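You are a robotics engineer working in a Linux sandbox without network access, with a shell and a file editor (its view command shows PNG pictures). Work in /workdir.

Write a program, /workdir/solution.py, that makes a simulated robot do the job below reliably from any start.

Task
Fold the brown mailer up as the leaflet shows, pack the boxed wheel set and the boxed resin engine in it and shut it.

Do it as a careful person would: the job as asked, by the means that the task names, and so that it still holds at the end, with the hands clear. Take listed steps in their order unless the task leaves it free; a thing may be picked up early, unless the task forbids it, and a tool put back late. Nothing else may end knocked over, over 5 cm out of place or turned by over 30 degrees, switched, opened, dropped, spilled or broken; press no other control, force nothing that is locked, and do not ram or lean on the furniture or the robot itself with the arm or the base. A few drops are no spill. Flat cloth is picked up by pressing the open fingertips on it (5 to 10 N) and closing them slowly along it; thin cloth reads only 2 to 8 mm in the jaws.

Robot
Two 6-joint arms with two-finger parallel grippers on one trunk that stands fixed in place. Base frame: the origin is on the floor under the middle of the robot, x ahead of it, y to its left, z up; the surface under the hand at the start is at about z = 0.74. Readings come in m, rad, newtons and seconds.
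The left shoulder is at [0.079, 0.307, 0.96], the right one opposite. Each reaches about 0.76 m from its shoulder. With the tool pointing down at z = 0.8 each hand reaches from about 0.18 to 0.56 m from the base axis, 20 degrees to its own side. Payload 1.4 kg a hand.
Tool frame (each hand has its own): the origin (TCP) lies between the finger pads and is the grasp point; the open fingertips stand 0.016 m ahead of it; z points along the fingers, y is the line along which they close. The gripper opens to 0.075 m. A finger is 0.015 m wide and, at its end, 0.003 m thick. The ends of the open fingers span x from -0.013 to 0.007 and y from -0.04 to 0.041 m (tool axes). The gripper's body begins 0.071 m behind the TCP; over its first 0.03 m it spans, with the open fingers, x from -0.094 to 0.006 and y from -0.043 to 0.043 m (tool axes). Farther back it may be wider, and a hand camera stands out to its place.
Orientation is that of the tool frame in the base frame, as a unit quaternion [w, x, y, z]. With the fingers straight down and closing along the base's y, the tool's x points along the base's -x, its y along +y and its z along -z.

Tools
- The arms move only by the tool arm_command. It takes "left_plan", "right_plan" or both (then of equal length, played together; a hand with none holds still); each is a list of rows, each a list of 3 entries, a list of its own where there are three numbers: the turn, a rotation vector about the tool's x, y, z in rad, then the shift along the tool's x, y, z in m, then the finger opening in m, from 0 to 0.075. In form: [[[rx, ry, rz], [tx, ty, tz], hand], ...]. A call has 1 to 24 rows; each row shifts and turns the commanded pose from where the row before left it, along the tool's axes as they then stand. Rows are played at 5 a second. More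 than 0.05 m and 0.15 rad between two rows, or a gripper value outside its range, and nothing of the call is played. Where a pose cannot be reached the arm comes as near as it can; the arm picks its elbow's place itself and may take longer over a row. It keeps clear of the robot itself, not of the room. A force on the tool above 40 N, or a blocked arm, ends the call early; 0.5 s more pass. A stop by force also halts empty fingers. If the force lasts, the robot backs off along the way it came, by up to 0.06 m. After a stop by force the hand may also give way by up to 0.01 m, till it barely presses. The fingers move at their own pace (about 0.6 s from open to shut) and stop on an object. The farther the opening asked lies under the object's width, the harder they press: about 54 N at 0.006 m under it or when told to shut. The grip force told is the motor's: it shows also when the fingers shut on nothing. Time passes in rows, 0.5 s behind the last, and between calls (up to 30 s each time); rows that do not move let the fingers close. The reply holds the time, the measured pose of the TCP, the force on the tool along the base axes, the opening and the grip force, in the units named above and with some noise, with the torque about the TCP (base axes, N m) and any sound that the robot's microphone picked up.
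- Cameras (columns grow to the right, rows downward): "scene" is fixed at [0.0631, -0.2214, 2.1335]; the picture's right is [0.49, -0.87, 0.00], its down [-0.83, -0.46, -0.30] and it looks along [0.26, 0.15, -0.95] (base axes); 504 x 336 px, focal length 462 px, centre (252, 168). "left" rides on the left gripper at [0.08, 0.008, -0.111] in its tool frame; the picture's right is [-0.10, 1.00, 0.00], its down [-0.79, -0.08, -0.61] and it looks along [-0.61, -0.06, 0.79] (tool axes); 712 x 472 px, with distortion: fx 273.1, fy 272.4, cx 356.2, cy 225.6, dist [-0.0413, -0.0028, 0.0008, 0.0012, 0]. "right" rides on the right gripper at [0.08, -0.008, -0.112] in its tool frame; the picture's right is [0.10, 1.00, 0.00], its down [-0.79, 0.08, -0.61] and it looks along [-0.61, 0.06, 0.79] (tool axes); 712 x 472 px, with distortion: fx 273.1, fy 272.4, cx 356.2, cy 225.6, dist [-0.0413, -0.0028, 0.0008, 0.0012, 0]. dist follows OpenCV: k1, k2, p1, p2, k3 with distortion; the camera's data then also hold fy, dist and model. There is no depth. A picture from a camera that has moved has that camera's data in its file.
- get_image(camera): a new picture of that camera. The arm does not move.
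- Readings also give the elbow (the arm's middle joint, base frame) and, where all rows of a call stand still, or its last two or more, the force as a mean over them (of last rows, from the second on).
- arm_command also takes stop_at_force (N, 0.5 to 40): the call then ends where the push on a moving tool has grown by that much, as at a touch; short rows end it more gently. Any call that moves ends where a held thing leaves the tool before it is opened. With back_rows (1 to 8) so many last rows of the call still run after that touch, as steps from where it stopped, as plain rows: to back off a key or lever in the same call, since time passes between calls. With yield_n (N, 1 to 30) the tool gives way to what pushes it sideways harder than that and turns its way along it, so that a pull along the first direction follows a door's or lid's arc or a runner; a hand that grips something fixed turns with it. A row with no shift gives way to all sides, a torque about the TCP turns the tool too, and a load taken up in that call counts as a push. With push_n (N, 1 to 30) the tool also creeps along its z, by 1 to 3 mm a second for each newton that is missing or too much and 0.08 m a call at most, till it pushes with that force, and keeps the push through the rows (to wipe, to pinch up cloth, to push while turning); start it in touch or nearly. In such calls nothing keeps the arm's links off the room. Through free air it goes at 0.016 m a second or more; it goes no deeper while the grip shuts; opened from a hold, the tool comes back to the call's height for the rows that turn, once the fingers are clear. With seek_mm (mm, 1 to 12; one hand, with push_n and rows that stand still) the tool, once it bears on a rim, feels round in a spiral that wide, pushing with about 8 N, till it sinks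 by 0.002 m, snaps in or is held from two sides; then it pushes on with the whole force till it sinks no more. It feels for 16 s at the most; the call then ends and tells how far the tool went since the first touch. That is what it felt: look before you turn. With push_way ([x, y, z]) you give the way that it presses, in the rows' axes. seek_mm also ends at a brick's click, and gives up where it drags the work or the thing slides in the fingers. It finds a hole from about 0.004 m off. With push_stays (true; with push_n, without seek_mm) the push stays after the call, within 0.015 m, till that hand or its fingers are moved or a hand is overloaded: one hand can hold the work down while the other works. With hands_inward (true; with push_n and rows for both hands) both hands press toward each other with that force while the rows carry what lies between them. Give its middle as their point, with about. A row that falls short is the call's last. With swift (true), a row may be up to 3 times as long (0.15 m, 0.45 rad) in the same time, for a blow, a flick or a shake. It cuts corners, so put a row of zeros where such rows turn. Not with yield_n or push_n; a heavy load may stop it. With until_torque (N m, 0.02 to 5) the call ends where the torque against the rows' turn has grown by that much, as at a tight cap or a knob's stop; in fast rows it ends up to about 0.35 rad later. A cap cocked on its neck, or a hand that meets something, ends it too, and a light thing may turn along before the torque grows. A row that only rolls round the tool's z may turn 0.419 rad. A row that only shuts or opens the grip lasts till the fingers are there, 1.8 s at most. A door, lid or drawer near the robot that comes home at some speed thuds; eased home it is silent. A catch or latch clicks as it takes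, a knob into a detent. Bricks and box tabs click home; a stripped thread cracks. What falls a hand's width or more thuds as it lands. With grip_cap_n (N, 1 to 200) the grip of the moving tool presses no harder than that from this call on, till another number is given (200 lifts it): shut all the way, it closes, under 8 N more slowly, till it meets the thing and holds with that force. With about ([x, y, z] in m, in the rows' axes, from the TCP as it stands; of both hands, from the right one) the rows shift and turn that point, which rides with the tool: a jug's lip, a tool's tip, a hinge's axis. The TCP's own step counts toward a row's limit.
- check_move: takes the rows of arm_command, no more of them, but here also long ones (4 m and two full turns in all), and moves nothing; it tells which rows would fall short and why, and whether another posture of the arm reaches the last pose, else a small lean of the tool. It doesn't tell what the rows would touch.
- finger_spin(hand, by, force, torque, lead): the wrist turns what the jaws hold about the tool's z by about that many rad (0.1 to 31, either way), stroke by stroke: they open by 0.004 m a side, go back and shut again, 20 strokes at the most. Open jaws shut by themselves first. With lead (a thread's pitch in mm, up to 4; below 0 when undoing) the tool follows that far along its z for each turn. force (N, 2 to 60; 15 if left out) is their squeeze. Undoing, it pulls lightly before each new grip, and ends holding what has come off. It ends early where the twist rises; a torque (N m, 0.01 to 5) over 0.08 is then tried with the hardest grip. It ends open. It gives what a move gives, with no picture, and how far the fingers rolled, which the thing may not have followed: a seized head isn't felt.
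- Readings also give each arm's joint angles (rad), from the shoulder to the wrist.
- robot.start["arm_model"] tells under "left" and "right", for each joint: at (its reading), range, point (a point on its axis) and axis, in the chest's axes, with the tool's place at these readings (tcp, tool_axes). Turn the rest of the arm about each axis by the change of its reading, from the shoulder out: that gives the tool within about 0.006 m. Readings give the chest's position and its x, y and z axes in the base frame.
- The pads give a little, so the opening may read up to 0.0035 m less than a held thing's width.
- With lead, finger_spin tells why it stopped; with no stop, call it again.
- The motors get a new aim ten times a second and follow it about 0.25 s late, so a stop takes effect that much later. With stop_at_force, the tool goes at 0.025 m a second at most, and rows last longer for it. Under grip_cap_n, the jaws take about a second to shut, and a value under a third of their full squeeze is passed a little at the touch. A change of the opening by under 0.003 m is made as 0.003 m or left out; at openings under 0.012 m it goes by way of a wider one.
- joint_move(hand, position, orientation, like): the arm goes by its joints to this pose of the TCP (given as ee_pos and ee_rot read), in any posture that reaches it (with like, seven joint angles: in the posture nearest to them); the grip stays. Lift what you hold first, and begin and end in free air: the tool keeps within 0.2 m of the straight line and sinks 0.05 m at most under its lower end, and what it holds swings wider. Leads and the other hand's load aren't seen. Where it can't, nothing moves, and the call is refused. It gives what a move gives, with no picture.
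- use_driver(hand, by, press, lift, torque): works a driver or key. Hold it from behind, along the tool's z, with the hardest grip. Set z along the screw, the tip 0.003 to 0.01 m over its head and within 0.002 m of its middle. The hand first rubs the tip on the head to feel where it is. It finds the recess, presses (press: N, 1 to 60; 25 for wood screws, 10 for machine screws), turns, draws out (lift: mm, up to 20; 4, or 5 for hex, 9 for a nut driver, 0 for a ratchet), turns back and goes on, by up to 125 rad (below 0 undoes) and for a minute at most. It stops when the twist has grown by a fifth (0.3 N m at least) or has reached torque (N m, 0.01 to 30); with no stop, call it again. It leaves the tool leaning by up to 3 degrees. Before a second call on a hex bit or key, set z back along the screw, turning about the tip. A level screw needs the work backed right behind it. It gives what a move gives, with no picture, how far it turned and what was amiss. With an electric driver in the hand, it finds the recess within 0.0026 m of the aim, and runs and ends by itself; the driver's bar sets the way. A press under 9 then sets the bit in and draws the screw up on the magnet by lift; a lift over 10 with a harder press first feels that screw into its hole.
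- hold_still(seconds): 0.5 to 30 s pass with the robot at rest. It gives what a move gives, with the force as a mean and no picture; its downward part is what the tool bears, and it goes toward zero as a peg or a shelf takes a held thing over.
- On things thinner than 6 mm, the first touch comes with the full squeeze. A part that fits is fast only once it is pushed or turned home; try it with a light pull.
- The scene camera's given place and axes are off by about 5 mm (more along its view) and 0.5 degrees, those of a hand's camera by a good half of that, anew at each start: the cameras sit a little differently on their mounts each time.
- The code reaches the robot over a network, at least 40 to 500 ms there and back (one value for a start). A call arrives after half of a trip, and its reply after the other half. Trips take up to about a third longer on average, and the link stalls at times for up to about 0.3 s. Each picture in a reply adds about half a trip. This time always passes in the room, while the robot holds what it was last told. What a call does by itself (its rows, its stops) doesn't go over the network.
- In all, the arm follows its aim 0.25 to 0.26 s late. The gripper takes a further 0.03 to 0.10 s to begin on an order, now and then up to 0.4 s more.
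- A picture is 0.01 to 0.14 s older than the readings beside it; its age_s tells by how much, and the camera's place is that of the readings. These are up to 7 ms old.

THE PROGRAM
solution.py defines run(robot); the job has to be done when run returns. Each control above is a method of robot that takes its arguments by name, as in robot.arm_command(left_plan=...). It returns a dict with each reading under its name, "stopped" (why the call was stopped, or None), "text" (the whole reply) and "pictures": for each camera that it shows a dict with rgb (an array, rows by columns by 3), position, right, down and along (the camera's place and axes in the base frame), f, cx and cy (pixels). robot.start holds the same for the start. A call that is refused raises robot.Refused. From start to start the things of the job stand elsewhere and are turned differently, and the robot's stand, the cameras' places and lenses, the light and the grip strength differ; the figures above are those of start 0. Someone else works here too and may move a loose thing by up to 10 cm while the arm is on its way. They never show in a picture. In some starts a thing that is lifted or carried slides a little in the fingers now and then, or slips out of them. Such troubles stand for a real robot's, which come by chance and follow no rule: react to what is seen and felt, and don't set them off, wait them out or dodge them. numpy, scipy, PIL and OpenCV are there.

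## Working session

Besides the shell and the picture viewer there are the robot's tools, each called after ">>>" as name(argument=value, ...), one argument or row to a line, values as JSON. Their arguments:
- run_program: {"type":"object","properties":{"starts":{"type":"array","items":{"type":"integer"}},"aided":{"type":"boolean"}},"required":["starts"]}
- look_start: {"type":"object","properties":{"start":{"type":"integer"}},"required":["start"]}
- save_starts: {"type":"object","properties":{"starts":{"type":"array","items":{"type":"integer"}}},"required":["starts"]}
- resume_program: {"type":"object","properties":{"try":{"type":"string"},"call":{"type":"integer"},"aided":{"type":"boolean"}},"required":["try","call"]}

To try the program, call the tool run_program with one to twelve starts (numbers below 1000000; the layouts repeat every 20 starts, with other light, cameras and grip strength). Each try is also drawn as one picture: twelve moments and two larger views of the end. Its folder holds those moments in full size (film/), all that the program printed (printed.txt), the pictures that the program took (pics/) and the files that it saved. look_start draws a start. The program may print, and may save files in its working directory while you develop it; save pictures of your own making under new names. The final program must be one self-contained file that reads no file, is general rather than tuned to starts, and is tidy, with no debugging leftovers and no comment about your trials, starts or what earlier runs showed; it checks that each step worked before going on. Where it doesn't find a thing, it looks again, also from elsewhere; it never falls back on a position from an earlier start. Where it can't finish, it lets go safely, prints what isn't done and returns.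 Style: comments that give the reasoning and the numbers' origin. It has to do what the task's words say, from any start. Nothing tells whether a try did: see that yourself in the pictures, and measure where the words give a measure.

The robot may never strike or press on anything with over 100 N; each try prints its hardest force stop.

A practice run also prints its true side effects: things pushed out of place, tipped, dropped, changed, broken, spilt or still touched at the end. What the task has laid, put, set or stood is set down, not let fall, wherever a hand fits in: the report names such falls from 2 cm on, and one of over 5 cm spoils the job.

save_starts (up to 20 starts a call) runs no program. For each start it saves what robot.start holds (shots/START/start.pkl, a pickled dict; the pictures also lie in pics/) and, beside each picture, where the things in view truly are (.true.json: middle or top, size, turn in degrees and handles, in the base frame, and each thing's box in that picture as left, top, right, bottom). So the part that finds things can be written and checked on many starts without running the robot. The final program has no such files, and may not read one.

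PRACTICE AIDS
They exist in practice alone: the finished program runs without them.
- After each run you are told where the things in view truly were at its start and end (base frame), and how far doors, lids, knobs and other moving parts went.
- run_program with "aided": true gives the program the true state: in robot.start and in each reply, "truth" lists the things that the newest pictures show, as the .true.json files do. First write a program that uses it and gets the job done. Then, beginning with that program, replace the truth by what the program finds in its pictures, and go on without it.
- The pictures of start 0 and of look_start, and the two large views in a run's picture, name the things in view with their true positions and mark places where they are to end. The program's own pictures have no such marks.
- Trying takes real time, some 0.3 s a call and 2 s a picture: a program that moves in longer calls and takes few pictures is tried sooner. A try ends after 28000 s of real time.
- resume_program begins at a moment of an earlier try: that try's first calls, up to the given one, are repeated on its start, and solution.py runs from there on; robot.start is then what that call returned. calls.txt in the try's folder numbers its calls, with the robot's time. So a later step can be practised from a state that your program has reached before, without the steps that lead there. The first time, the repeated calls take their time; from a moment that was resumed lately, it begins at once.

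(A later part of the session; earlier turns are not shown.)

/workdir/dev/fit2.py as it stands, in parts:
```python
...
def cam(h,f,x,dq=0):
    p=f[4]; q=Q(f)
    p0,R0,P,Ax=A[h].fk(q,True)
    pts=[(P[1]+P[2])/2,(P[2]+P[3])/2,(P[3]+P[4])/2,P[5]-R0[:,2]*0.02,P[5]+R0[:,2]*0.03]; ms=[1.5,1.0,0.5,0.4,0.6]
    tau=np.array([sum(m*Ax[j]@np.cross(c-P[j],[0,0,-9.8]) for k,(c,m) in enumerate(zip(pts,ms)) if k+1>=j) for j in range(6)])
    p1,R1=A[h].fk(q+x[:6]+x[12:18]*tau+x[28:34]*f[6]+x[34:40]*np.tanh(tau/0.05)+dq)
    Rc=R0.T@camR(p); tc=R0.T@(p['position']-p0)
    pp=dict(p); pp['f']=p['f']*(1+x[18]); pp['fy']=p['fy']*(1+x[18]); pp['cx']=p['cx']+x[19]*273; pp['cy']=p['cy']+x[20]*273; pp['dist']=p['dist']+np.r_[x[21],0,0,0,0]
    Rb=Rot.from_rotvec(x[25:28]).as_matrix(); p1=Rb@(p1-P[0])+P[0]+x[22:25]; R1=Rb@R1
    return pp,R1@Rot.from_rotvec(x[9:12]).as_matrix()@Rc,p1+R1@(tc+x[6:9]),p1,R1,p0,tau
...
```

```bash
cd /workdir; mkdir -p src; cat > src/a_geom.py <<'E'
import itertools

import cv2
import numpy as np
from scipy.ndimage import gaussian_filter1d
from scipy.spatial.transform import Rotation

HANDS = ("left", "right")
SIDE = {"left": 1, "right": -1}
OTHER = {"left": "right", "right": "left"}
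TABLE = 0.74                      # table top; the calibration refers each arm to it
DOWN = np.diag([-1.0, 1.0, -1.0])  # fingers straight down, closing along y
OPEN = 0.075
MM = 0.001


# --------------------------------------------------------------------------- geometry

def turn(vector):
    """Rotation matrix of a rotation vector."""
    return cv2.Rodrigues(np.asarray(vector, float))[0]


def rot(axis, degrees):
    return turn(np.eye(3)["xyz".index(axis)] * np.radians(degrees))


def rotvec(matrix):
    return Rotation.from_matrix(matrix).as_rotvec()


def unit(v):
    return v / (np.linalg.norm(v, axis=-1, keepdims=True) + 1e-12)


def dot(a, b):
    return (a * b).sum(-1)


def read_pose(reply, hand):
    w, x, y, z = reply[hand + "_ee_rot"]
    return np.array(reply[hand + "_ee_pos"]), Rotation.from_quat([x, y, z, w]).as_matrix()


class Arm:
    """Kinematics of one arm, and a linear model of how its true pose differs from the read one."""

    JOINTS = [0, 1, 3, 4, 5, 6]   # the third of the seven readings is a dummy
    # Spread of the error terms: six joint zeros, sag of four joints, shift and tilt of the arm's foot.
    SPREAD = np.r_[np.radians([0.7, 1.0, 1.0, 4.0, 1.5, 1.5]), np.radians([0.5, 0.4, 0.6, 0.6]),
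                   0.015, 0.008, 0.008, np.radians([0.8, 1.2])]

    def __init__(self, model, chest):
        j = self.JOINTS
        self.q0 = np.array(model["at"])[j]
        self.limits = np.array(model["range"])[j]
        self.points = np.array(model["point"])[j] + chest
        self.axes = unit(np.array(model["axis"])[j])
        self.tcp = np.array(model["tcp"]) + chest
        self.tool = turn(rotvec(np.array(model["tool_axes"]).T))

    def forward(self, q):
        """TCP, tool axes, and a point and the direction of each joint's axis."""
        R, t, points, axes = np.eye(3), np.zeros(3), [], []
        for point, axis, angle in zip(self.points, self.axes, q - self.q0):
            points.append(R @ point + t)
            axes.append(R @ axis)
            R = R @ turn(axis * angle)
            t = points[-1] - R @ point
        return R @ self.tcp + t, R @ self.tool, np.array(points), np.array(axes)

    def inverse(self, p, R, q):
        """Joint angles for a pose, starting from q, and by how much (m) they miss it."""
        for _ in range(30):
            p1, R1, points, axes = self.forward(q)
            miss = np.r_[p - p1, 0.2 * rotvec(R @ R1.T)]
            if np.linalg.norm(miss) < 1e-4:
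                break
            J = np.vstack([np.cross(axes, p1 - points).T, 0.2 * axes.T])
            step = np.linalg.solve(J.T @ J + 1e-4 * np.eye(6), J.T @ miss)
            q = q + step * min(1.0, 0.4 / (np.abs(step).max() + 1e-12))
            q = np.clip(q, self.limits[:, 0] + 0.03, self.limits[:, 1] - 0.03)
        return q, np.linalg.norm(miss)

    def jacobian(self, q, at):
        """Shift of the point `at` and turn of the tool for each joint's turn."""
        _, _, points, axes = self.forward(q)
        return np.vstack([np.cross(axes, at - points).T, axes.T])

    def error_basis(self, q, at):
        """Shift of the point `at` and turn of the tool for each error term."""
        _, R, points, axes = self.forward(q)
        J = self.jacobian(q, at)
        # A joint sags with the lever of the hand's weight, here as a share of the longest lever.
        lever = dot(axes, np.cross(points[5] - points, [0, 0, -1.0]))[1:5] / [0.45, 0.3, 0.11, 0.04]
        tilt = np.vstack([np.cross(np.eye(3)[:2], at - points[0]).T, np.eye(3)[:, :2]])
        return np.hstack([J, J[:, 1:5] * lever, np.eye(6)[:, :3], tilt])


# --------------------------------------------------------------------------- the mailer

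# Mailer frame: origin on the table under the middle of the bottom, x toward the lid, y to the left.
# Sizes in mm, as measured on the flat blank.
CARD = 2.8
HALF_X, HALF_Y, WALL = 56.5, 93.3, 63.0


def _panels():
    """name: (parent, point on the crease, its axis, outline); a fold counts positive inward."""
    def both(points):
        return points + [(x, -y) for x, y in points[::-1]]

    panels = {
        "bottom": (None, (0, 0), (0, 0), both([(-56.5, 93.3), (56.5, 93.3)])),
        "front": ("bottom", (-56.5, 0), (0, 1), both([(-119.4, 90), (-56.5, 90)])),
        "back": ("bottom", (56.5, 0), (0, -1), both([(56.5, 90), (119.4, 90)])),
        "lid": ("back", (119.4, 0), (0, -1), both([(119.4, 83), (229.2, 83)])),
        "flap": ("lid", (229.2, 0), (0, -1), both([(229.2, 82), (262, 82), (273, 79), (281, 71), (284, 60)])),
    }
    ear = [(58.5, 90), (58.5, 140), (62, 143.5), (100.5, 143.5), (114, 120), (117, 90)]
    wing = [(120.5, 83), (123, 99), (131, 112), (144, 124), (166, 139), (200, 139.5), (220, 83)]
    for hand, s in SIDE.items():
        for name, parent, y0, outline in (
                ("front ear", "front", 90, [(-x, y) for x, y in ear]),
                ("back ear", "back", 90, ear),
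                ("outer", "bottom", 93.3, [(-56.5, 93.3), (-56.5, 156.3), (56.5, 156.3), (56.5, 93.3)]),
                ("top", hand + " outer", 156.3, [(-54, 156.3), (-53.5, 163.1), (53.5, 163.1), (54, 156.3)]),
                ("inner", hand + " top", 163.1, [(-53.5, 163.1), (-50.5, 225), (50.5, 225), (53.5, 163.1)]),
                ("wing", "lid", 83, wing)):
            panels[f"{hand} {name}"] = (parent, (0, s * y0), (s, 0), [(x, s * y) for x, y in outline])
    return panels


PANELS = _panels()
NAMES = list(PANELS)


def _sides(name):
    """(start, end, outward normal) of each side of a panel's outline, in m."""
    corners = np.array([(x, y, 0) for x, y in PANELS[name][3]]) * MM
    for a, b in zip(corners, np.roll(corners, -1, 0)):
        normal = unit(np.cross(b - a, [0, 0, 1]))
        yield a, b, normal * np.sign(normal @ (a - corners.mean(0)))


def _marks():
    """Points every 4 mm along cut edges and creases: panel, place, outward normal, is-crease."""
    def on_crease(point, name):
        _, (x, y), axis, outline = PANELS[name]
        k = 1 if axis[0] else 0
        ends = [c[1 - k] for c in outline if c[k] == (x, y)[k]]
        return abs(point[k] / MM - (x, y)[k]) < 0.1 and min(ends) - 8 < point[1 - k] / MM < max(ends) + 8

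    rows = []
    for i, name in enumerate(NAMES):
        children = [n for n in NAMES if PANELS[n][0] == name]
        for a, b, normal in _sides(name):
            count = int(np.linalg.norm(b - a) / 0.004)
            for share in (np.arange(count if count > 1 else 0) + 0.5) / max(count, 1):
                point = a + (b - a) * share
                if not any(on_crease(point, child) for child in children):
                    rows.append((i, point, normal, i > 0 and on_crease(point, name)))
    return [np.array(column) for column in zip(*rows)]


MARK_PANEL, MARK_AT, MARK_NORMAL, MARK_CREASE = _marks()
BOUNDS = [np.array([np.r_[n, -n @ a] for a, _, n in _sides(name)]) for name in NAMES]


def _carried(name, by):
    return name is not None and (name == by or _carried(PANELS[name][0], by))


CARRIES = np.array([[_carried(name, by) for name in NAMES] for by in NAMES])


class Mailer:
    """state: x, y, yaw, then the fold angle (rad) of each panel but the bottom."""

    def __init__(self, x, y, yaw):
        self.state = np.r_[x, y, yaw, np.zeros(len(NAMES) - 1)]

    @staticmethod
    def index(name):
        return 2 + NAMES.index(name)

    def __getitem__(self, name):
        return float(np.degrees(self.state[self.index(name)]))

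    def __setitem__(self, name, degrees):
        self.state[self.index(name)] = np.radians(degrees)

    def moved(self, change):
        other = Mailer(0, 0, 0)
        other.state = self.state + change
        return other

    @property
    def axes(self):
        return turn([0, 0, self.state[2]])

    @property
    def origin(self):
        return np.array([self.state[0], self.state[1], TABLE])

    def frames(self):
        """For each panel the turn and shift that take its flat mid-plane to the base frame."""
        Rs, ts = [self.axes], [self.origin + [0, 0, CARD / 2 * MM]]
        for name in NAMES[1:]:
            parent, point, axis, _ = PANELS[name]
            k, point = NAMES.index(parent), np.array([*point, 0]) * MM
            Rs.append(Rs[k] @ turn(np.array([*axis, 0]) * self.state[self.index(name)]))
            ts.append(ts[k] + Rs[k] @ point - Rs[-1] @ point)
        return np.array(Rs), np.array(ts)

    def marks(self, eye):
        """The marks that no panel hides from `eye`: index, place, outward normal, face normal."""
        Rs, ts = self.frames()
        R = Rs[MARK_PANEL]
        at = np.einsum("nij,nj->ni", R, MARK_AT) + ts[MARK_PANEL]
        seen = np.ones(len(at), bool)
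        for Rk, tk, bounds in zip(Rs, ts, BOUNDS):
            a, e = (at - tk) @ Rk, (eye - tk) @ Rk
            behind = a[:, 2] * np.sign(e[2]) < -0.001
            hit = a + (e - a) * (a[:, 2] / (a[:, 2] - e[2] + 1e-12))[:, None]
            seen &= ~(behind & (hit @ bounds[:, :3].T + bounds[:, 3] < 0.002).all(1))
        k = np.flatnonzero(seen)
        return k, at[k], np.einsum("nij,nj->ni", R[k], MARK_NORMAL[k]), R[k, :, 2]

    def motion(self, k, at):
        """How the marks k move with each entry of the state: (marks, state, 3)."""
        Rs, ts = self.frames()
        out = np.zeros((len(k), len(self.state), 3))
        out[:, 0, 0] = out[:, 1, 1] = 1
        out[:, 2] = np.cross([0, 0, 1], at - self.origin)
        for i, name in enumerate(NAMES[1:], 1):
            _, point, axis, _ = PANELS[name]
            pivot = Rs[i] @ [*point, 0] * MM + ts[i]
            out[:, 2 + i] = np.cross(Rs[i] @ [*axis, 0], at - pivot) * CARRIES[i, MARK_PANEL[k]][:, None]
        return out


E
cat > src/b_vision.py <<'E'
# --------------------------------------------------------------------------- pictures

class View:
    """A picture with its camera; `q` and `tool` are the readings of the arm that carries it."""

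    def __init__(self, name, picture, q=None, tool=None):
        self.name, self.q, self.tool = name, q, tool
        self.rgb = np.asarray(picture["rgb"])
        self.focal = np.array([picture["f"], picture.get("fy", picture["f"])])
        self.centre = np.array([picture["cx"], picture["cy"]]) - 0.5
        self.dist = np.asarray(picture.get("dist", np.zeros(5)), float)
        axes = np.array([picture["right"], picture["down"], picture["along"]]).T
        self.told = np.array(picture["position"], float), turn(rotvec(axes))
        self.eye, self.axes = self.told
        colour = self.rgb.astype(np.float32)
        self.log = np.log((colour[..., 0] + colour[..., 1]) / 2 + 8)
        # Card and wood are warm in colour. The robot's grey parts and the leaflet are not.
        soft = cv2.GaussianBlur(colour, (0, 0), 1.0)
        foreign = ((soft[..., 0] < 60) | (soft[..., 0] - soft[..., 2] < 26)).astype(np.uint8)
        foreign = cv2.morphologyEx(foreign, cv2.MORPH_OPEN, np.ones((5, 5), np.uint8))
        self.usable = 1 - cv2.dilate(foreign, np.ones((7, 7), np.uint8))

    def correct(self, twist):
        """Put the camera at its told pose, shifted and turned by twist."""
        self.eye, self.axes = self.told[0] + twist[:3], turn(twist[3:]) @ self.told[1]

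    def project(self, points):
        """Pixels of points; those out of the lens's field go far off the picture."""
        c = (points - self.eye) @ self.axes
        xy = c[..., :2] / np.maximum(c[..., 2:], 1e-3)
        x, y, r2 = xy[..., 0], xy[..., 1], dot(xy, xy)
        k1, k2, p1, p2, k3 = self.dist
        gain = 1 + r2 * (k1 + r2 * (k2 + r2 * k3))
        bent = np.stack([x * gain + 2 * p1 * x * y + p2 * (r2 + 2 * x * x),
                         y * gain + p1 * (r2 + 2 * y * y) + 2 * p2 * x * y], -1)
        return np.where(((r2 < 4) & (c[..., 2] > 0.01))[..., None], bent * self.focal + self.centre, -1000.0)

    @staticmethod
    def sample(image, pixels, how=cv2.INTER_LINEAR):
        grid = pixels.astype(np.float32).reshape(pixels.shape[0], -1, 2)
        return cv2.remap(image, grid, None, how).reshape(pixels.shape[:-1] + image.shape[2:])

    def evidence(self, mailer, reach):
        """How much the picture looks like an edge at up to `reach` pixels across each visible mark."""
        k, at, normal, face = mailer.marks(self.eye)
        sight = unit(self.eye - at)
        crease = MARK_CREASE[k]
        cut_shows = (dot(sight, normal) > 0.12) & ~crease
        at = at + face * (np.sign(dot(sight, face)) * ~cut_shows * CARD / 2 * MM)[:, None]
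        pixel = self.project(at)
        along = unit(self.project(at + np.cross(face, normal) * MM) - pixel)
        across = along[:, ::-1] * [-1, 1]
        across *= np.sign(dot(self.project(at + normal * MM) - pixel, across))[:, None]
        offsets = np.arange(-reach - 6, reach + 6.1, 0.5)
        line = pixel[:, None] + offsets[:, None] * across[:, None]
        profile = np.mean([self.sample(self.log, line + i * along[:, None]) for i in (-1.5, -0.5, 0.5, 1.5)], 0)
        usable = self.sample(self.usable, line, cv2.INTER_NEAREST)
        usable = cv2.erode(usable, np.ones((1, 9), np.uint8))
        # Flat on the table, a far edge is a step to the brighter wood, a near edge a thin dark
        # line (the cut face) and a crease a wide, faint one.
        step = gaussian_filter1d(profile, 1.6, order=1) * 6
        thin = gaussian_filter1d(profile, 2.2, order=2) * 14
        wide = gaussian_filter1d(profile, 4.0, order=2) * 60
        strength = np.where(crease[:, None], wide, np.where(cut_shows[:, None], thin, step))
        strength = np.tanh(np.maximum(strength, 0) / 0.15) * usable
        return k, at, pixel, across, offsets[12:-12], strength[:, 12:-12], usable[:, len(offsets) // 2] > 0

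    def slopes(self, mailer, k, at, pixel, across):
        """Pixels that each mark moves across its edge with the camera's twist and the mailer's state."""
        g = np.stack([dot(self.project(at + e * 1e-4) - pixel, across) for e in np.eye(3)], 1) / 1e-4
        g[np.abs(g).max(1) > 1e5] = 0
        return np.hstack([-g, -np.cross(at - self.eye, g), dot(mailer.motion(k, at), g[:, None])])


def fit(view, mailer, mean, cov, start=None, widths=(8, 5, 3, 2, 1.4, 1.2)):
    """Fit [camera twist, change of the mailer's state], with a Gaussian prior, to the picture's edges.

    Returns the values, the picture's information on them and, for each mark, how well it found
    an edge (nan where it is hidden)."""
    z = (mean if start is None else start).copy()
    for width in widths:
        view.correct(z[:6])
        shape = mailer.moved(z[6:])
        k, at, pixel, across, offsets, strength, usable = view.evidence(shape, int(2.5 * width) + 1)
        J = view.slopes(shape, k, at, pixel, across)
        before, after = np.roll(strength, 1, 1), np.roll(strength, -1, 1)
        peaks = ((strength >= before) & (strength > after)) * strength ** 2
        places = offsets + np.clip((before - after) / 4 / np.minimum(before + after - 2 * strength, -1e-9), -0.25, 0.25)
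        z0 = z
        for _ in range(5):
            pull = peaks * np.exp(-0.5 * ((places - (J @ (z - z0))[:, None]) / width) ** 2)
            total = pull.sum(1)
            found = total / (total + 0.1)
            # Neighbouring marks err alike, so about ten of them count as one measurement.
            weighted = J.T * found / (10 * width ** 2)
            info = weighted @ J
            target = weighted @ ((pull * places).sum(1) / (total + 1e-9) + J @ (z0 - mean))
            z = mean + cov @ np.linalg.solve(info @ cov + np.eye(len(z)), target)
    view.correct(z[:6])
    support = np.full(len(MARK_PANEL), np.nan)
    support[k[usable]] = found[usable]
    return z, info, support


def search_blank(view):
    """The likeliest (x, y, yaw) of the flat blank, by matching edge directions on the table's plane."""
    cell = 0.003
    xs, ys = np.arange(-0.1, 0.9, cell), np.arange(-0.65, 0.65, cell)
    plane = np.stack(np.broadcast_arrays(xs[:, None], ys, TABLE + CARD * MM), -1)
    pixels = view.project(plane)
    flat = cv2.GaussianBlur(view.sample(cv2.GaussianBlur(view.log, (0, 0), 0.7), pixels), (0, 0), 0.8)
    usable = cv2.erode(view.sample(view.usable, pixels, cv2.INTER_NEAREST), np.ones((7, 7), np.uint8))
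    gx, gy = np.gradient(flat)
    slope = gx + 1j * gy
    # Doubling the angle makes both signs of an edge alike; the wide mean takes out the wood's grain.
    field = slope ** 2 / (np.abs(slope) ** 2 + 0.015 ** 2) * usable
    field = np.dstack([field.real, field.imag]).astype(np.float32)
    field = (cv2.GaussianBlur(field, (0, 0), 1.2) - cv2.GaussianBlur(field, (0, 0), 6)) * usable[..., None]
    spectrum = np.fft.fft2(field[..., 0] + 1j * field[..., 1], (360, 450))
    best = (-np.inf,)
    for yaw in np.radians(np.arange(-60, 61, 2.5)):
        R = turn([0, 0, yaw])
        cells = np.round(MARK_AT @ R.T / cell).astype(int)
        pattern = np.zeros(spectrum.shape, complex)
        pattern[cells[:, 0], cells[:, 1]] = (MARK_NORMAL @ R.T @ [1, 1j, 0]) ** 2
        match = np.fft.ifft2(spectrum * np.conj(np.fft.fft2(pattern))).real[:len(xs), :len(ys)]
        i, j = np.unravel_index(match.argmax(), match.shape)
        best = max(best, (match[i, j], xs[i], ys[j], yaw))
    return best


def find_fingertip(view, expected):
    """The pixel of a dark fingertip before a bright ground near `expected`, or None."""
    u, v = np.round(expected).astype(int) - 24
    zoom = 4
    patch = cv2.resize(view.rgb[v:v + 48, u:u + 48, 0].astype(np.float32), None, fx=zoom, fy=zoom)
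    dark, ground = np.percentile(patch, 3), np.median(patch[:20 * zoom])
    _, labels, stats, _ = cv2.connectedComponentsWithStats((patch < (dark + ground) / 2).astype(np.uint8))
    if ground < 2 * dark or len(stats) < 2:
        return None
    rows, columns = np.nonzero(labels == 1 + stats[1:, cv2.CC_STAT_AREA].argmax())
    top = rows < rows.min() + 3 * zoom
    # The top three rows of a clean tip are four to seven pixels wide.
    if rows.min() == 0 or not 9 < top.sum() / zoom ** 2 < 24 or (rows < rows.min() + 10 * zoom).sum() > 130 * zoom ** 2:
        return None
    return np.array([u, v - 1.7]) + (np.array([columns[top].mean(), rows[top].mean()]) + 0.5) / zoom - 0.5


class Calibration:
    """A Kalman filter over the arms' errors, the cameras' mounts and the flat blank's place."""

    ARM = {"left": slice(0, 15), "right": slice(15, 30)}
    MOUNT = {"left": slice(30, 36), "right": slice(36, 42), "scene": slice(42, 48)}
    PLACE = slice(48, 51)
    PLAY = np.radians([0.2, 0.15, 0.15, 0.25, 0.25, 0.35])   # backlash, anew in each picture
    FINGERTIPS = np.array([[0.005, -0.0398, 0.0165], [0.005, 0.0398, 0.0165]])

    def __init__(self, arms):
        self.arms = arms
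        mount = np.r_[[0.003] * 3, [0.005] * 3]
        self.x = np.zeros(51)
        self.cov = np.diag(np.r_[Arm.SPREAD, Arm.SPREAD, mount, mount, 2.5 * mount, 0.03, 0.03, 0.08] ** 2)

    def basis(self, view):
        """The camera's twist for each entry of the state, and the covariance of the rest of it."""
        A, play = np.zeros((6, 51)), np.zeros((6, 6))
        if view.name == "scene":
            A[:, self.MOUNT["scene"]] = np.eye(6)
        else:
            arm = self.arms[view.name]
            A[:, self.ARM[view.name]] = arm.error_basis(view.q, view.told[0])
            A[:, self.MOUNT[view.name]] = np.kron(np.eye(2), view.tool[1])
            play = arm.jacobian(view.q, view.told[0]) * self.PLAY
        return A, play @ play.T

    def error(self, hand, q, at):
        """Shift and turn from the read pose of a hand to its true one."""
        twist = self.arms[hand].error_basis(q, at) @ self.x[self.ARM[hand]]
        return twist[:3], turn(twist[3:])

    def learn_mount(self, view):
        """Where the open fingertips show in the picture tells how the camera sits on the hand."""
        p, R = view.tool
        tips = p + self.FINGERTIPS @ R.T

        def pixels(mount):
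            view.correct(np.kron(np.eye(2), R) @ mount)
            return view.project(tips).ravel()

        expected = pixels(np.zeros(6))
        seen = [find_fingertip(view, e) for e in expected.reshape(2, 2)]
        if any(s is None for s in seen):
            return False
        H = np.zeros((4, 51))
        H[:, self.MOUNT[view.name]] = np.array([pixels(e * 1e-3) - expected for e in np.eye(6)]).T / 1e-3
        surprise = np.ravel(seen) - expected - H @ self.x
        S = H @ self.cov @ H.T + 0.4 ** 2 * np.eye(4)
        if surprise @ np.linalg.solve(S, surprise) > 25:
            return False
        gain = self.cov @ H.T @ np.linalg.inv(S)
        self.x, self.cov = self.x + gain @ surprise, self.cov - gain @ S @ gain.T
        return True

    def match(self, view, blank):
        """Fit the flat blank from several first guesses. Returns the marks' support and the new x, cov."""
        camera, play = self.basis(view)
        A = np.zeros((6 + len(blank.state), 51))
        A[:6], A[6:9, self.PLACE] = camera, np.eye(3)
        mean, cov = A @ self.x, A @ self.cov @ A.T
        cov[:6, :6] += play
        results = [fit(view, blank, mean, cov, start) for start in first_guesses(view, blank, mean, cov)]
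        z, info, support = max(results, key=lambda result: np.nansum(result[2]))
        A, cov, info = A[:9], cov[:9, :9], info[:9, :9]
        gain = self.cov @ A.T @ np.linalg.inv(cov)
        shrink = cov - np.linalg.inv(np.linalg.inv(cov) + info)
        return support, self.x + gain @ (z - mean)[:9], self.cov - gain @ shrink @ gain.T


def first_guesses(view, mailer, mean, cov, count=3):
    """The prior's mean, and those of many draws from the prior that put the most marks on edges."""
    view.correct(mean[:6])
    shape = mailer.moved(mean[6:])
    reach = 60
    k, at, pixel, across, _, strength, _ = view.evidence(shape, reach)
    J = view.slopes(shape, k, at, pixel, across)
    values, vectors = np.linalg.eigh(cov)
    root = vectors * np.sqrt(np.maximum(values, 0))
    random = np.random.default_rng(0)
    draws = random.standard_normal((3000, len(mean)))
    for blur, jitter in ((4, 0.3), (3, 0.15), (2, 0.08), (1.5, 0)):
        soft = gaussian_filter1d(strength, 2 * blur) - gaussian_filter1d(strength, 8 * blur)
        soft[:, [0, -1]] = 0
        cells = np.clip(2 * (draws @ (J @ root).T + reach) + 0.5, 0, 4 * reach).astype(int)
        draws = draws[np.argsort(-soft[np.arange(len(k)), cells].sum(1))[:40]]
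        if jitter:
            draws = np.repeat(draws, 50, 0) + jitter * random.standard_normal((2000, len(mean)))
    return [mean] + [mean + root @ d for d in draws[:count * 8:8]]


E
cat > dev/dbg.py <<'E'
def draw(view,mailer,support=None,zoom=1):
    im=cv2.resize(view.rgb,None,fx=zoom,fy=zoom,interpolation=cv2.INTER_CUBIC)
    k,at,pixel,*_=view.evidence(mailer,1)
    for i,p in zip(k,pixel):
        s=1 if support is None else support[i]
        col=(0,0,255) if np.isnan(s) else (0,255,0) if s>0.5 else (255,0,0)
        cv2.circle(im,(int((p[0]+.5)*zoom),int((p[1]+.5)*zoom)),1,col,-1)
    return im if view.name=='scene' else im[::-1,::-1].copy()
def sheet(ims,path,cols=3,size=(600,400)):
    ims=[cv2.resize(i,size,interpolation=cv2.INTER_AREA) for i in ims]
    while len(ims)%cols: ims.append(np.zeros_like(ims[0]))
    cv2.imwrite(path,np.vstack([np.hstack(ims[i:i+cols]) for i in range(0,len(ims),cols)])[...,::-1])
import pickle,time,sys,glob
np.set_printoptions(precision=2,suppress=True,linewidth=200)
E
cat > dev/t_cal.py <<'E'
for f in('src/a_geom.py','src/b_vision.py','dev/dbg.py'): exec(open(f).read())
ims=[]
for run,k in(('005_start3',3),('005_start5',5),('005_start15',15)):
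    st=pickle.load(open(f'shots/{k}/start.pkl','rb'))
    arms={h:Arm(st['arm_model'][h],np.array(st['chest position'])) for h in HANDS}
    L=[l for l in pickle.load(open(f'runs/{run}/log.pkl','rb')) if l['kind']=='pic']
    V=[View(l['h'],l['r']['pictures'][l['h']],*((np.array(l['last'][l['h']+'_joint angles'])[Arm.JOINTS],read_pose(l['last'],l['h'])) if l['h']!='scene' else ())) for l in L]
    print(k,[t for t in L[0]['r']['truth'] if t['name']=='brown mailer'][0])
    C=Calibration(arms)
    for v in V[:3]:
        t=time.time(); b=search_blank(v); print(v.name,b[0],np.array(b[1:3])*1000,np.degrees(b[3]),time.time()-t)
    blank=Mailer(*b[1:])
    print([C.learn_mount(v) for v in V[:2]],C.x[30:42]*1000)
    for v in [V[2]]+V[:2]+V[3:]:
        t=time.time(); s,x,cov=C.match(v,blank)
        if v.q is not None: e0=C.error(v.name,v.q,v.tool[0])[0]
        C.x,C.cov=x,cov
        print(v.name,'sup %.0f/%d'%(np.nansum(s),np.isfinite(s).sum()),(blank.state[:3]+x[48:])*[1000,1000,57.3],'%.1fs'%(time.time()-t),(e0*1000,C.error(v.name,v.q,v.tool[0])[0]*1000) if v.q is not None else '')
        if len(ims)%4<3 or v is V[-1]: ims.append(draw(v,blank.moved(np.r_[x[48:],np.zeros(16)]),s))
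    for h in HANDS: print(h,C.x[C.ARM[h]]*np.r_[[57.3]*10,[1000]*3,57.3,57.3])
sheet(ims,'v/a.png',4,(450,300))
E
python3 dev/t_cal.py
```

```text
3 {'name': 'brown mailer', 'centre': [0.384, -0.044, 0.741], 'size': [0.186, 0.113, 0.003], 'yaw': -118.0, 'tilt': 0, 'foot_top_z': [0.74, 0.743]}
left 73.05637970050184 [392. -59.] -29.999999999999996 0.1813218593597412
right 137.97158951691117 [398. -41.] -27.5 0.1812608242034912
scene 129.26386444431654 [380. -11.] -27.5 0.18340110778808594
[False, True] [ 0.    0.    0.    0.    0.    0.    4.45  3.37 -0.9  -0.78  1.41 -1.91]
scene sup 454/727 [392.77 -37.76 -27.45] 0.4s 
left sup 252/376 [382.67 -44.31 -27.83] 0.4s (array([0., 0., 0.]), array([0.28, 6.22, 2.29]))
right sup 477/644 [382.83 -43.07 -27.81] 0.4s (array([0., 0., 0.]), array([-2.1 , -0.55, -6.05]))
right sup 495/718 [382.08 -43.02 -27.57] 0.4s (array([-2.28, -1.12, -6.27]), array([-0.69, -4.54, -3.27]))
right sup 451/679 [382.25 -43.3  -27.51] 0.4s (array([ 0.06, -6.29, -5.51]), array([-0.65, -8.16, -4.79]))
right sup 555/777 [382.11 -43.92 -27.52] 0.4s (array([-3.87, -2.63, -4.95]), array([-3.82, -1.95, -4.23]))
right sup 353/580 [381.99 -43.77 -27.58] 0.4s (array([-0.64, -5.51, -2.42]), array([-1.31, -5.29, -2.38]))
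right sup 313/557 [382.2  -43.68 -27.54] 0.4s (array([-1.17, -6.91, -1.87]), array([-1.15, -7.19, -1.88]))
left sup 422/661 [383.64 -43.03 -27.54] 0.4s (array([ 2.35, 10.93, -2.45]), array([-0.74, 10.52, -4.94]))
left sup 447/690 [384.07 -43.19 -27.5 ] 0.4s (array([-3.77,  9.01, -2.58]), array([ -5.02,  10.46, -10.3 ]))
left sup 317/546 [384.03 -43.06 -27.6 ] 0.4s (array([-1.35, 12.26, -9.87]), array([-0.54, 12.35, -7.45]))
left [-0.32  1.1  -0.32  1.97  1.22  0.8   0.64 -0.1  -0.15 -0.06  3.36  1.1   8.44 -0.22  0.43]
right [-0.36  0.39  0.97  0.74 -0.32 -0.56  0.13  0.15  0.13 -0.24  6.95  1.24 -1.3   0.45 -0.82]
5 {'name': 'brown mailer', 'centre': [0.344, -0.164, 0.741], 'size': [0.186, 0.113, 0.003], 'yaw': -91.0, 'tilt': 0, 'foot_top_z': [0.74, 0.743]}
left 58.95544746628064 [350. -98.] 0.0 0.18493914604187012
right 207.0917119665126 [ 353. -164.] -5.0 0.1799468994140625
scene 232.92128242636605 [ 353. -164.] 0.0 0.1776893138885498
[True, True] [-0.51  1.82 -2.36 -0.23 -0.67 -1.05  1.91 -0.73  0.37  1.8   0.76 -2.56]
scene sup 586/821 [ 355.82 -159.18   -0.77] 0.4s 
left sup 149/221 [ 351.69 -160.24   -0.75] 0.4s (array([0., 0., 0.]), array([ 2.52,  3.07, -1.85]))
right sup 553/773 [ 347.93 -160.78   -1.53] 0.4s (array([0., 0., 0.]), array([ 6.66,  1.08, -2.82]))
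right sup 525/742 [ 347.39 -160.96   -1.31] 0.4s (array([ 5.93,  1.82, -3.52]), array([ 6.  ,  0.29, -2.3 ]))
right sup 469/681 [ 347.47 -162.29   -0.88] 0.4s (array([ 3.74, -1.47, -3.27]), array([ 3.69, -4.31, -2.71]))
right sup 606/858 [ 346.73 -163.64   -0.86] 0.3s (array([ 6.75,  2.29, -1.47]), array([ 5.71,  4.13, -1.57]))
right sup 389/601 [ 346.68 -163.39   -1.05] 0.4s (array([ 6.3 ,  1.27, -0.85]), array([ 5.51,  1.42, -0.42]))
right sup 340/562 [ 346.89 -163.42   -0.96] 0.4s (array([ 7.36, -3.01,  1.23]), array([ 7.92, -3.17, -0.  ]))
right sup 351/568 [ 346.99 -163.48   -0.95] 0.3s (array([ 3.79, -4.55,  0.53]), array([ 4.14, -4.43,  0.41]))
left sup 434/663 [ 344.18 -163.97   -0.98] 0.4s (array([ 2.33,  3.14, -5.51]), array([ 6.48,  9.6 , -5.3 ]))
left sup 515/740 [ 344.38 -164.04   -1.01] 0.3s (array([ 3.41,  7.26, -4.67]), array([ 3.46,  6.73, -6.07]))
left [-0.23  0.2  -0.03  2.16  0.09 -0.33  0.15  0.02  0.15 -0.18  9.49 -0.67 -0.4   0.07  0.02]
right [-0.03  0.44  0.89  0.01  0.36 -4.83  0.16  0.1   0.53 -0.4   5.39  2.19  0.02  0.32 -0.88]
15 {'name': 'brown mailer', 'centre': [0.307, 0.154, 0.741], 'size': [0.186, 0.113, 0.003], 'yaw': -110.0, 'tilt': 0, 'foot_top_z': [0.74, 0.743]}
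left 180.27629952874418 [302. 145.] -17.5 0.17890477180480957
right 54.67827990193733 [302. 184.] -14.999999999999998 0.17822813987731934
scene 140.0180267404179 [308. 166.] -20.0 0.16924142837524414
[True, True] [ 1.36  0.32 -0.78  0.54  0.32 -1.06 -4.12 -0.39  2.24 -0.96 -1.    2.26]
scene sup 534/797 [313.55 142.59 -19.49] 0.4s 
left sup 457/653 [312.36 148.32 -19.43] 0.3s (array([0., 0., 0.]), array([ 7.57, -1.71, -1.06]))
right sup 196/260 [309.64 151.78 -19.32] 0.3s (array([0., 0., 0.]), array([  0.96,  -8.04, -12.29]))
right sup 416/619 [305.88 150.54 -19.56] 0.3s (array([  7.53, -12.09, -17.24]), array([  9.74, -19.89,  -9.28]))
right sup 521/721 [305.09 150.39 -19.65] 0.3s (array([  3.39, -18.26, -13.15]), array([  2.5 , -18.44, -14.53]))
right sup 279/446 [308.07 152.6  -19.34] 0.3s (array([  7.84, -19.4 ,  -4.52]), array([  7.66, -23.12, -10.8 ]))
left sup 469/734 [308.53 153.03 -19.29] 0.4s (array([ 3.27,  2.  , -0.82]), array([ 2.63,  1.52, -0.34]))
left sup 431/680 [309.35 154.03 -19.42] 0.3s (array([ 2.82,  1.55, -0.08]), array([2.03, 1.84, 1.3 ]))
left sup 325/588 [309.34 154.83 -19.35] 0.4s (array([2.51, 1.2 , 0.35]), array([2.84, 0.94, 1.9 ]))
left sup 289/562 [309.14 154.85 -19.48] 0.4s (array([ 3.46, -0.81,  1.12]), array([ 4.15, -0.73,  0.45]))
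left sup 331/571 [309.25 155.   -19.48] 0.3s (array([1.1 , 2.14, 4.  ]), array([0.93, 1.96, 3.95]))
left [-0.11  0.47  0.25 -1.56  2.01 -0.29  0.09  0.12  0.49 -0.01 -3.62 -2.71  1.98 -0.26 -0.41]
right [-0.55  1.17 -0.98  4.05  0.92  0.87  0.68 -0.24 -0.4  -0.43 10.36 -2.23 -2.05 -0.36 -0.2 ]
```

View /workdir/v/a.png

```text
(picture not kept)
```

```bash
cd /workdir; python3 - <<'E'
s=open('src/a_geom.py').read()
s=s.replace("np.radians([0.7, 1.0, 1.0, 4.0, 1.5, 1.5])","np.radians([0.7, 1.0, 1.0, 3.5, 3.0, 3.0])").replace("0.015, 0.008, 0.008, np","0.013, 0.011, 0.008, np")
open('src/a_geom.py','w').write(s)
s=open('src/b_vision.py').read()
a=s.index("    def error(self"); b=s.index("    def learn_mount")
s=s[:a]+'''    def error(self, hand, q):
        """Shift and turn from the read pose of a hand to its true one."""
        p, R, _, _ = self.arms[hand].forward(q)
        lever = R @ CAMERA       # the model was fitted at the camera
        twist = self.arms[hand].error_basis(q, p + lever) @ self.x[self.ARM[hand]]
        return twist[:3] + lever - turn(twist[3:]) @ lever, turn(twist[3:])

'''+s[b:]
open('src/b_vision.py','w').write(s)
s=open('src/a_geom.py').read()
s=s.replace("MM = 0.001\n","MM = 0.001\nCAMERA = np.array([0.08, 0.0, -0.111])   # a hand camera's place in its tool frame\n")
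open('src/a_geom.py','w').write(s)
E
cat > src/c_rig.py <<'E'
# --------------------------------------------------------------------------- moving

class Trouble(Exception):
    """A step did not work."""


class Rig:
    """The two arms, moved by true poses (TCP, tool axes, opening) in the base frame."""

    def __init__(self, robot):
        self.robot, self.reading = robot, robot.start
        chest = np.array(robot.start["chest position"])
        self.arms = {h: Arm(robot.start["arm_model"][h], chest) for h in HANDS}
        self.calibration = Calibration(self.arms)
        self.command = {h: read_pose(robot.start, h) for h in HANDS}
        self.aim = {h: (*self.command[h], OPEN) for h in HANDS}
        self.heard = []

    def joints(self, hand):
        return np.array(self.reading[hand + "_joint angles"])[Arm.JOINTS]

    def pose(self, hand):
        p, R = read_pose(self.reading, hand)
        shift, twist = self.calibration.error(hand, self.joints(hand))
        return p + shift, twist @ R, self.reading[hand + "_grip_width"]

    def force(self, hand):
        return np.array(self.reading[hand + "_contact_force"])

    def look(self, camera):
        picture = self.robot.get_image(camera=camera)["pictures"][camera]
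        if camera == "scene":
            return View(camera, picture)
        return View(camera, picture, self.joints(camera), read_pose(self.reading, camera))

    def plan(self, paths, step):
        """Commanded poses, row by row, that lead each hand through its poses; None if out of reach."""
        poses = {h: [] for h in paths}
        q, last = {h: self.joints(h) for h in paths}, dict(self.aim)
        for goals in zip(*paths.values()):
            goals = dict(zip(paths, goals))
            count = 1 + int(max(max(np.linalg.norm(p - last[h][0]) / step, abs(g - last[h][2]) / (2 * step),
                                    np.linalg.norm(rotvec(last[h][1].T @ R)) / min(0.13, 10 * step))
                                for h, (p, R, g) in goals.items()))
            for h, (p1, R1, g1) in goals.items():
                p0, R0, g0 = last[h]
                for share in np.arange(1, count + 1) / count:
                    p, R = p0 + share * (p1 - p0), R0 @ turn(share * rotvec(R0.T @ R1))
                    for _ in range(2):
                        shift, twist = self.calibration.error(h, q[h])
                        q[h], miss = self.arms[h].inverse(p - shift, twist.T @ R, q[h])
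                    if miss > 0.001:
                        return None
                    poses[h].append((p - shift, twist.T @ R, g0 + share * (g1 - g0)))
            last.update(goals)
        return poses

    def move(self, step=0.03, rest=0, **paths):
        """Lead the named hands through a pose or a list of poses, by at most `step` m a row."""
        paths = {h: path if isinstance(path, list) else [path] for h, path in paths.items()}
        longest = max(map(len, paths.values()))
        paths = {h: path + path[-1:] * (longest - len(path)) for h, path in paths.items()}
        poses = self.plan(paths, step)
        if poses is None:
            raise Trouble("a pose is out of reach")
        poses = {h: rows + rows[-1:] * rest for h, rows in poses.items()}
        for first in range(0, len(next(iter(poses.values()))), 24):
            plans = {h + "_plan": [self.row(h, *pose) for pose in poses[h][first:first + 24]] for h in poses}
            self.reading = self.robot.arm_command(**plans)
            if self.reading["stopped"] or any("out of reach" in key for key in self.reading):
                for h in paths:
                    self.command[h] = read_pose(self.reading, h)
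                    self.aim[h] = (*self.pose(h)[:2], self.aim[h][2])
                raise Trouble(f"a move ended early: {self.reading['stopped'] or 'out of reach'}")
        self.aim.update({h: path[-1] for h, path in paths.items()})

    def row(self, hand, p, R, opening):
        p0, R0 = self.command[hand]
        self.command[hand] = p, R
        return [rotvec(R0.T @ R).tolist(), (R0.T @ (p - p0)).tolist(), float(np.clip(opening, 0, OPEN))]


E
cat > dev/harness.py <<'E'
# ---- development harness
import pickle, base64, time, traceback
np.set_printoptions(precision=1,suppress=True,linewidth=220)
SHORT={'front wall':'F','back wall':'B','lid':'L','tuck flap':'T'}
LONG={'front wall':'front','back wall':'back','lid':'lid','tuck flap':'flap'}
for _h in HANDS:
    for _a,_b,_c in(('front ear','fe','front ear'),('back ear','be','back ear'),('outer wall','o','outer'),('wall top','t','top'),('inner wall','i','inner'),('lid wing','w','wing')):
        SHORT[_h+' '+_a]=_h[0]+_b; LONG[_h+' '+_a]=_h+' '+_c
class Spy:
    def __init__(s,robot,n=0):
        s._r=robot; s.start=robot.start; s.Refused=robot.Refused; s.n=n; s.log=[]; s.truth=robot.start.get('truth'); s.rig=None; s.job=None; s.verbose=False; s.prev={}
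    def true_mailer(s):
        return s.prev
    def changes(s):
        out=[]
        for t in s.truth or []:
            n=t['name']
            if n=='brown mailer': k,v='M',(round(t['centre'][0]*1000),round(t['centre'][1]*1000),round(t['centre'][2]*1000-741),round(t['yaw']+90),t['tilt'])
            elif n.startswith('boxed'): k,v=n[6:11],(round(t['centre'][0]*1000),round(t['centre'][1]*1000),round(t['centre'][2]*1000-749),round(t['yaw']),t['tilt'])
            elif 'now' in t and n[13:] in SHORT: k,v=SHORT[n[13:]],round(t['now'])
            else: continue
            if s.prev.get(k,0)!=v: out.append(f'{k}={v}'.replace(' ',''))
            s.prev[k]=v
        return ' '.join(out)
    def __getattr__(s,name):
        def call(**kw):
            r=getattr(s._r,name)(**kw); s.n+=1; s.truth=r.get('truth')
            ex={k:v for k,v in r.items() if not k.startswith(('left_','right_','chest','text','time','truth','pictures','taken')) and 'joints allow' not in k and v}
            ch=s.changes(); msg=''
            e=dict(n=s.n,name=name,r={k:v for k,v in r.items() if k!='pictures'},true=dict(s.prev))
            if name=='get_image':
                e.update(cam=kw['camera'],pic=r['pictures'][kw['camera']],reading={k:v for k,v in s.rig.reading.items() if k!='pictures'},x=s.rig.calibration.x.copy()); msg='pic '+kw['camera']
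                if getattr(s.job,'mailer',None) is not None: e['state']=s.job.mailer.state.copy()
            elif 'left_ee_pos' in r and s.rig:
                s.rig.reading=r; m=getattr(s.job,'mailer',None)
                for h in HANDS:
                    if h+'_plan' in kw and m is not None:
                        p,R,g=s.rig.pose(h); tip=m.axes.T@(p+R@[0.004,0,0.016]-m.origin)*1000
                        msg+=' %s tip%s err%s F%s g%.0f'%(h[0],np.round(tip,1).tolist(),np.round(m.axes.T@(read_pose(r,h)[0]-s.rig.command[h][0])*1000,1).tolist(),np.round(m.axes.T@s.rig.force(h)).astype(int).tolist(),g*1000)
                msg=msg.replace(', ',',')
                e['poses']={h:s.rig.pose(h) for h in HANDS}
            s.log.append(e)
            if s.verbose or ex: LOG(s.n,msg,ch,ex or '')
            return r
        return call
_lines=[]
def LOG(*a): _lines.append(' '.join(str(x) for x in a))
def ckpt(job,name):
    spy=job.rig.robot; job.rig.robot=None
    def st(o):
        if isinstance(o,(Rig,Calibration,Arm,Mailer)): return ('__obj__',type(o).__name__,st(o.__dict__))
        if isinstance(o,dict): return {k:st(v) for k,v in o.items() if k!='pictures'}
        return o
    pickle.dump((spy.n,spy.prev,st(job.__dict__)),open(f'ck_{name}.pkl','wb')); job.rig.robot=spy
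    LOG('CKPT',name,spy.n)
def restore(o):
    if isinstance(o,tuple) and len(o)==3 and isinstance(o[0],str) and o[0]=='__obj__':
        x=object.__new__(globals()[o[1]]); x.__dict__.update(restore(o[2])); return x
    if isinstance(o,dict): return {k:restore(v) for k,v in o.items()}
    return o
def run(robot):
    if STATE:
        n,prev,d=pickle.loads(base64.b64decode(STATE)); spy=Spy(robot,n); spy.prev=prev
        job=object.__new__(Job); job.__dict__.update(restore(d)); job.rig.robot=spy
    else:
        spy=Spy(robot); job=Job(spy)
    spy.rig=job.rig; spy.job=job
    try: experiment(job,spy)
    except Exception: LOG(traceback.format_exc()[-700:]); print('EXC')
    pickle.dump(spy.log,open('log.pkl','wb')); open('log.txt','w').write('\n'.join(_lines)+'\n')
E
cat > dev/mk.py <<'E'
import sys,glob,base64,pickle
src=''.join(open(f).read() for f in sorted(glob.glob('/workdir/src/*.py')))
st=''
if len(sys.argv)>2:
    f=sorted(glob.glob(f'/workdir/runs/{sys.argv[2]}*/ck_{sys.argv[3]}.pkl'))[-1]; b=open(f,'rb').read(); st=base64.b64encode(b).decode(); print(f,pickle.loads(b)[0])
out=src+'\n'+open('/workdir/dev/harness.py').read()+f'\nSTATE={st!r}\n'+open('/workdir/dev/'+sys.argv[1]+'.py').read()
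compile(out,'solution.py','exec'); open('/workdir/solution.py','w').write(out)
E
cat > src/d_job.py <<'E'
class Job:
    def __init__(self, robot):
        self.rig = Rig(robot)
        self.mailer = None

    def at(self, hand, point, azimuth, tilt=0, roll=0, opening=0, finger=0):
        """Pose with the fingertips at `point` (mm, mailer frame), written for the left hand and mirrored for the right."""
        s = SIDE[hand]
        R = self.mailer.axes @ rot("z", s * azimuth) @ rot("y", -tilt) @ rot("z", s * roll) @ DOWN
        tip = np.array([4, s * finger * opening / 2, 16]) * MM
        return self.mailer.origin + self.mailer.axes @ (np.array(point) * [1, s, 1] * MM) - R @ tip, R, opening * MM

    def park(self, hand, opening=0):
        return np.array([0.3, SIDE[hand] * 0.42, 0.94]), rot("z", -SIDE[hand] * 30) @ rot("y", -10) @ DOWN, opening

    def calibrate(self):
        rig, cal = self.rig, self.rig.calibration
        rig.move(**{h: (np.array([0.3, SIDE[h] * 0.2, 0.95]), rot("z", -SIDE[h] * 60) @ DOWN, OPEN) for h in HANDS})
        views = [rig.look(h) for h in HANDS]
        mounted = {v.name: cal.learn_mount(v) for v in views}
        rig.move(**{h: self.park(h) for h in HANDS})
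        views.append(rig.look("scene"))
        found = sorted(((search_blank(v), v) for v in views), key=lambda f: -f[0][0])
        blank = Mailer(*found[0][0][1:])
        def learn(view):
            support, cal.x, cal.cov = cal.match(view, blank)
            self.mailer = blank.moved(np.r_[cal.x[cal.PLACE], np.zeros(16)])
            LOG(view.name, int(np.nansum(support)), np.isfinite(support).sum(), self.mailer.state[:3] * [1000, 1000, 57.3])
        for _, view in found:
            learn(view)
        for h in HANDS:
            for point, azimuth, tilt, roll in (((40, 140, 90), -90, 35, 0), ((30, 40, 150), -50, 15, 0), ((30, 0, 90), -30, 30, 50),
                                               ((60, 0, 70), -50, 5, 0), ((0, 0, 80), -60, 30, -70), ((20, 100, 60), -70, 5, -30)):
                try:
                    rig.move(**{h: self.at(h, point, azimuth, tilt, roll, 0 if mounted[h] else 75)})
                except Trouble:
                    LOG('skip', h, point)
                    continue
                view = rig.look(h)
                mounted[h] = mounted[h] or cal.learn_mount(view)
                learn(view)
            rig.move(**{h: self.park(h)})
        LOG(mounted)
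E
cat > dev/x1.py <<'E'
def experiment(job,spy):
    job.calibrate(); ckpt(job,'cal'); rig=job.rig; at=job.at; spy.verbose=True
    for h in HANDS: LOG(h,rig.calibration.x[rig.calibration.ARM[h]]*np.r_[[57.3]*10,[1000]*3,57.3,57.3],rig.calibration.x[rig.calibration.MOUNT[h]]*1000)
    rig.move(left=at('left',(0,0,30),-50,20))
    for z in(10,6,4,2,0,-2,-4,-6,-8): rig.move(left=at('left',(0,0,z),-50,20),rest=2)
    rig.move(right=at('right',(20,110,70),-90,45,0,75)); rig.look('right')
    rig.move(right=at('right',(-40,90,60),-50,35,0,75)); rig.look('right')
    P=lambda y,z:at('right',(0,y,z),-90,40,0)
    rig.move(right=P(240,30))
    for z in(10,4,2,0,-2,-4): rig.move(right=P(240,z),rest=2)
    rig.look('right'); ckpt(job,'down')
    for y in(232,226,222,218,214): rig.move(right=P(y,-3),rest=2)
    rig.look('right')
    for y,z in((212,2),(210,7),(205,14),(195,22),(180,30)): rig.move(right=P(y,z),step=0.004)
    rig.look('right'); rig.look('scene'); rig.look('left')
E
python3 dev/mk.py x1
```

```text
(no output)
```

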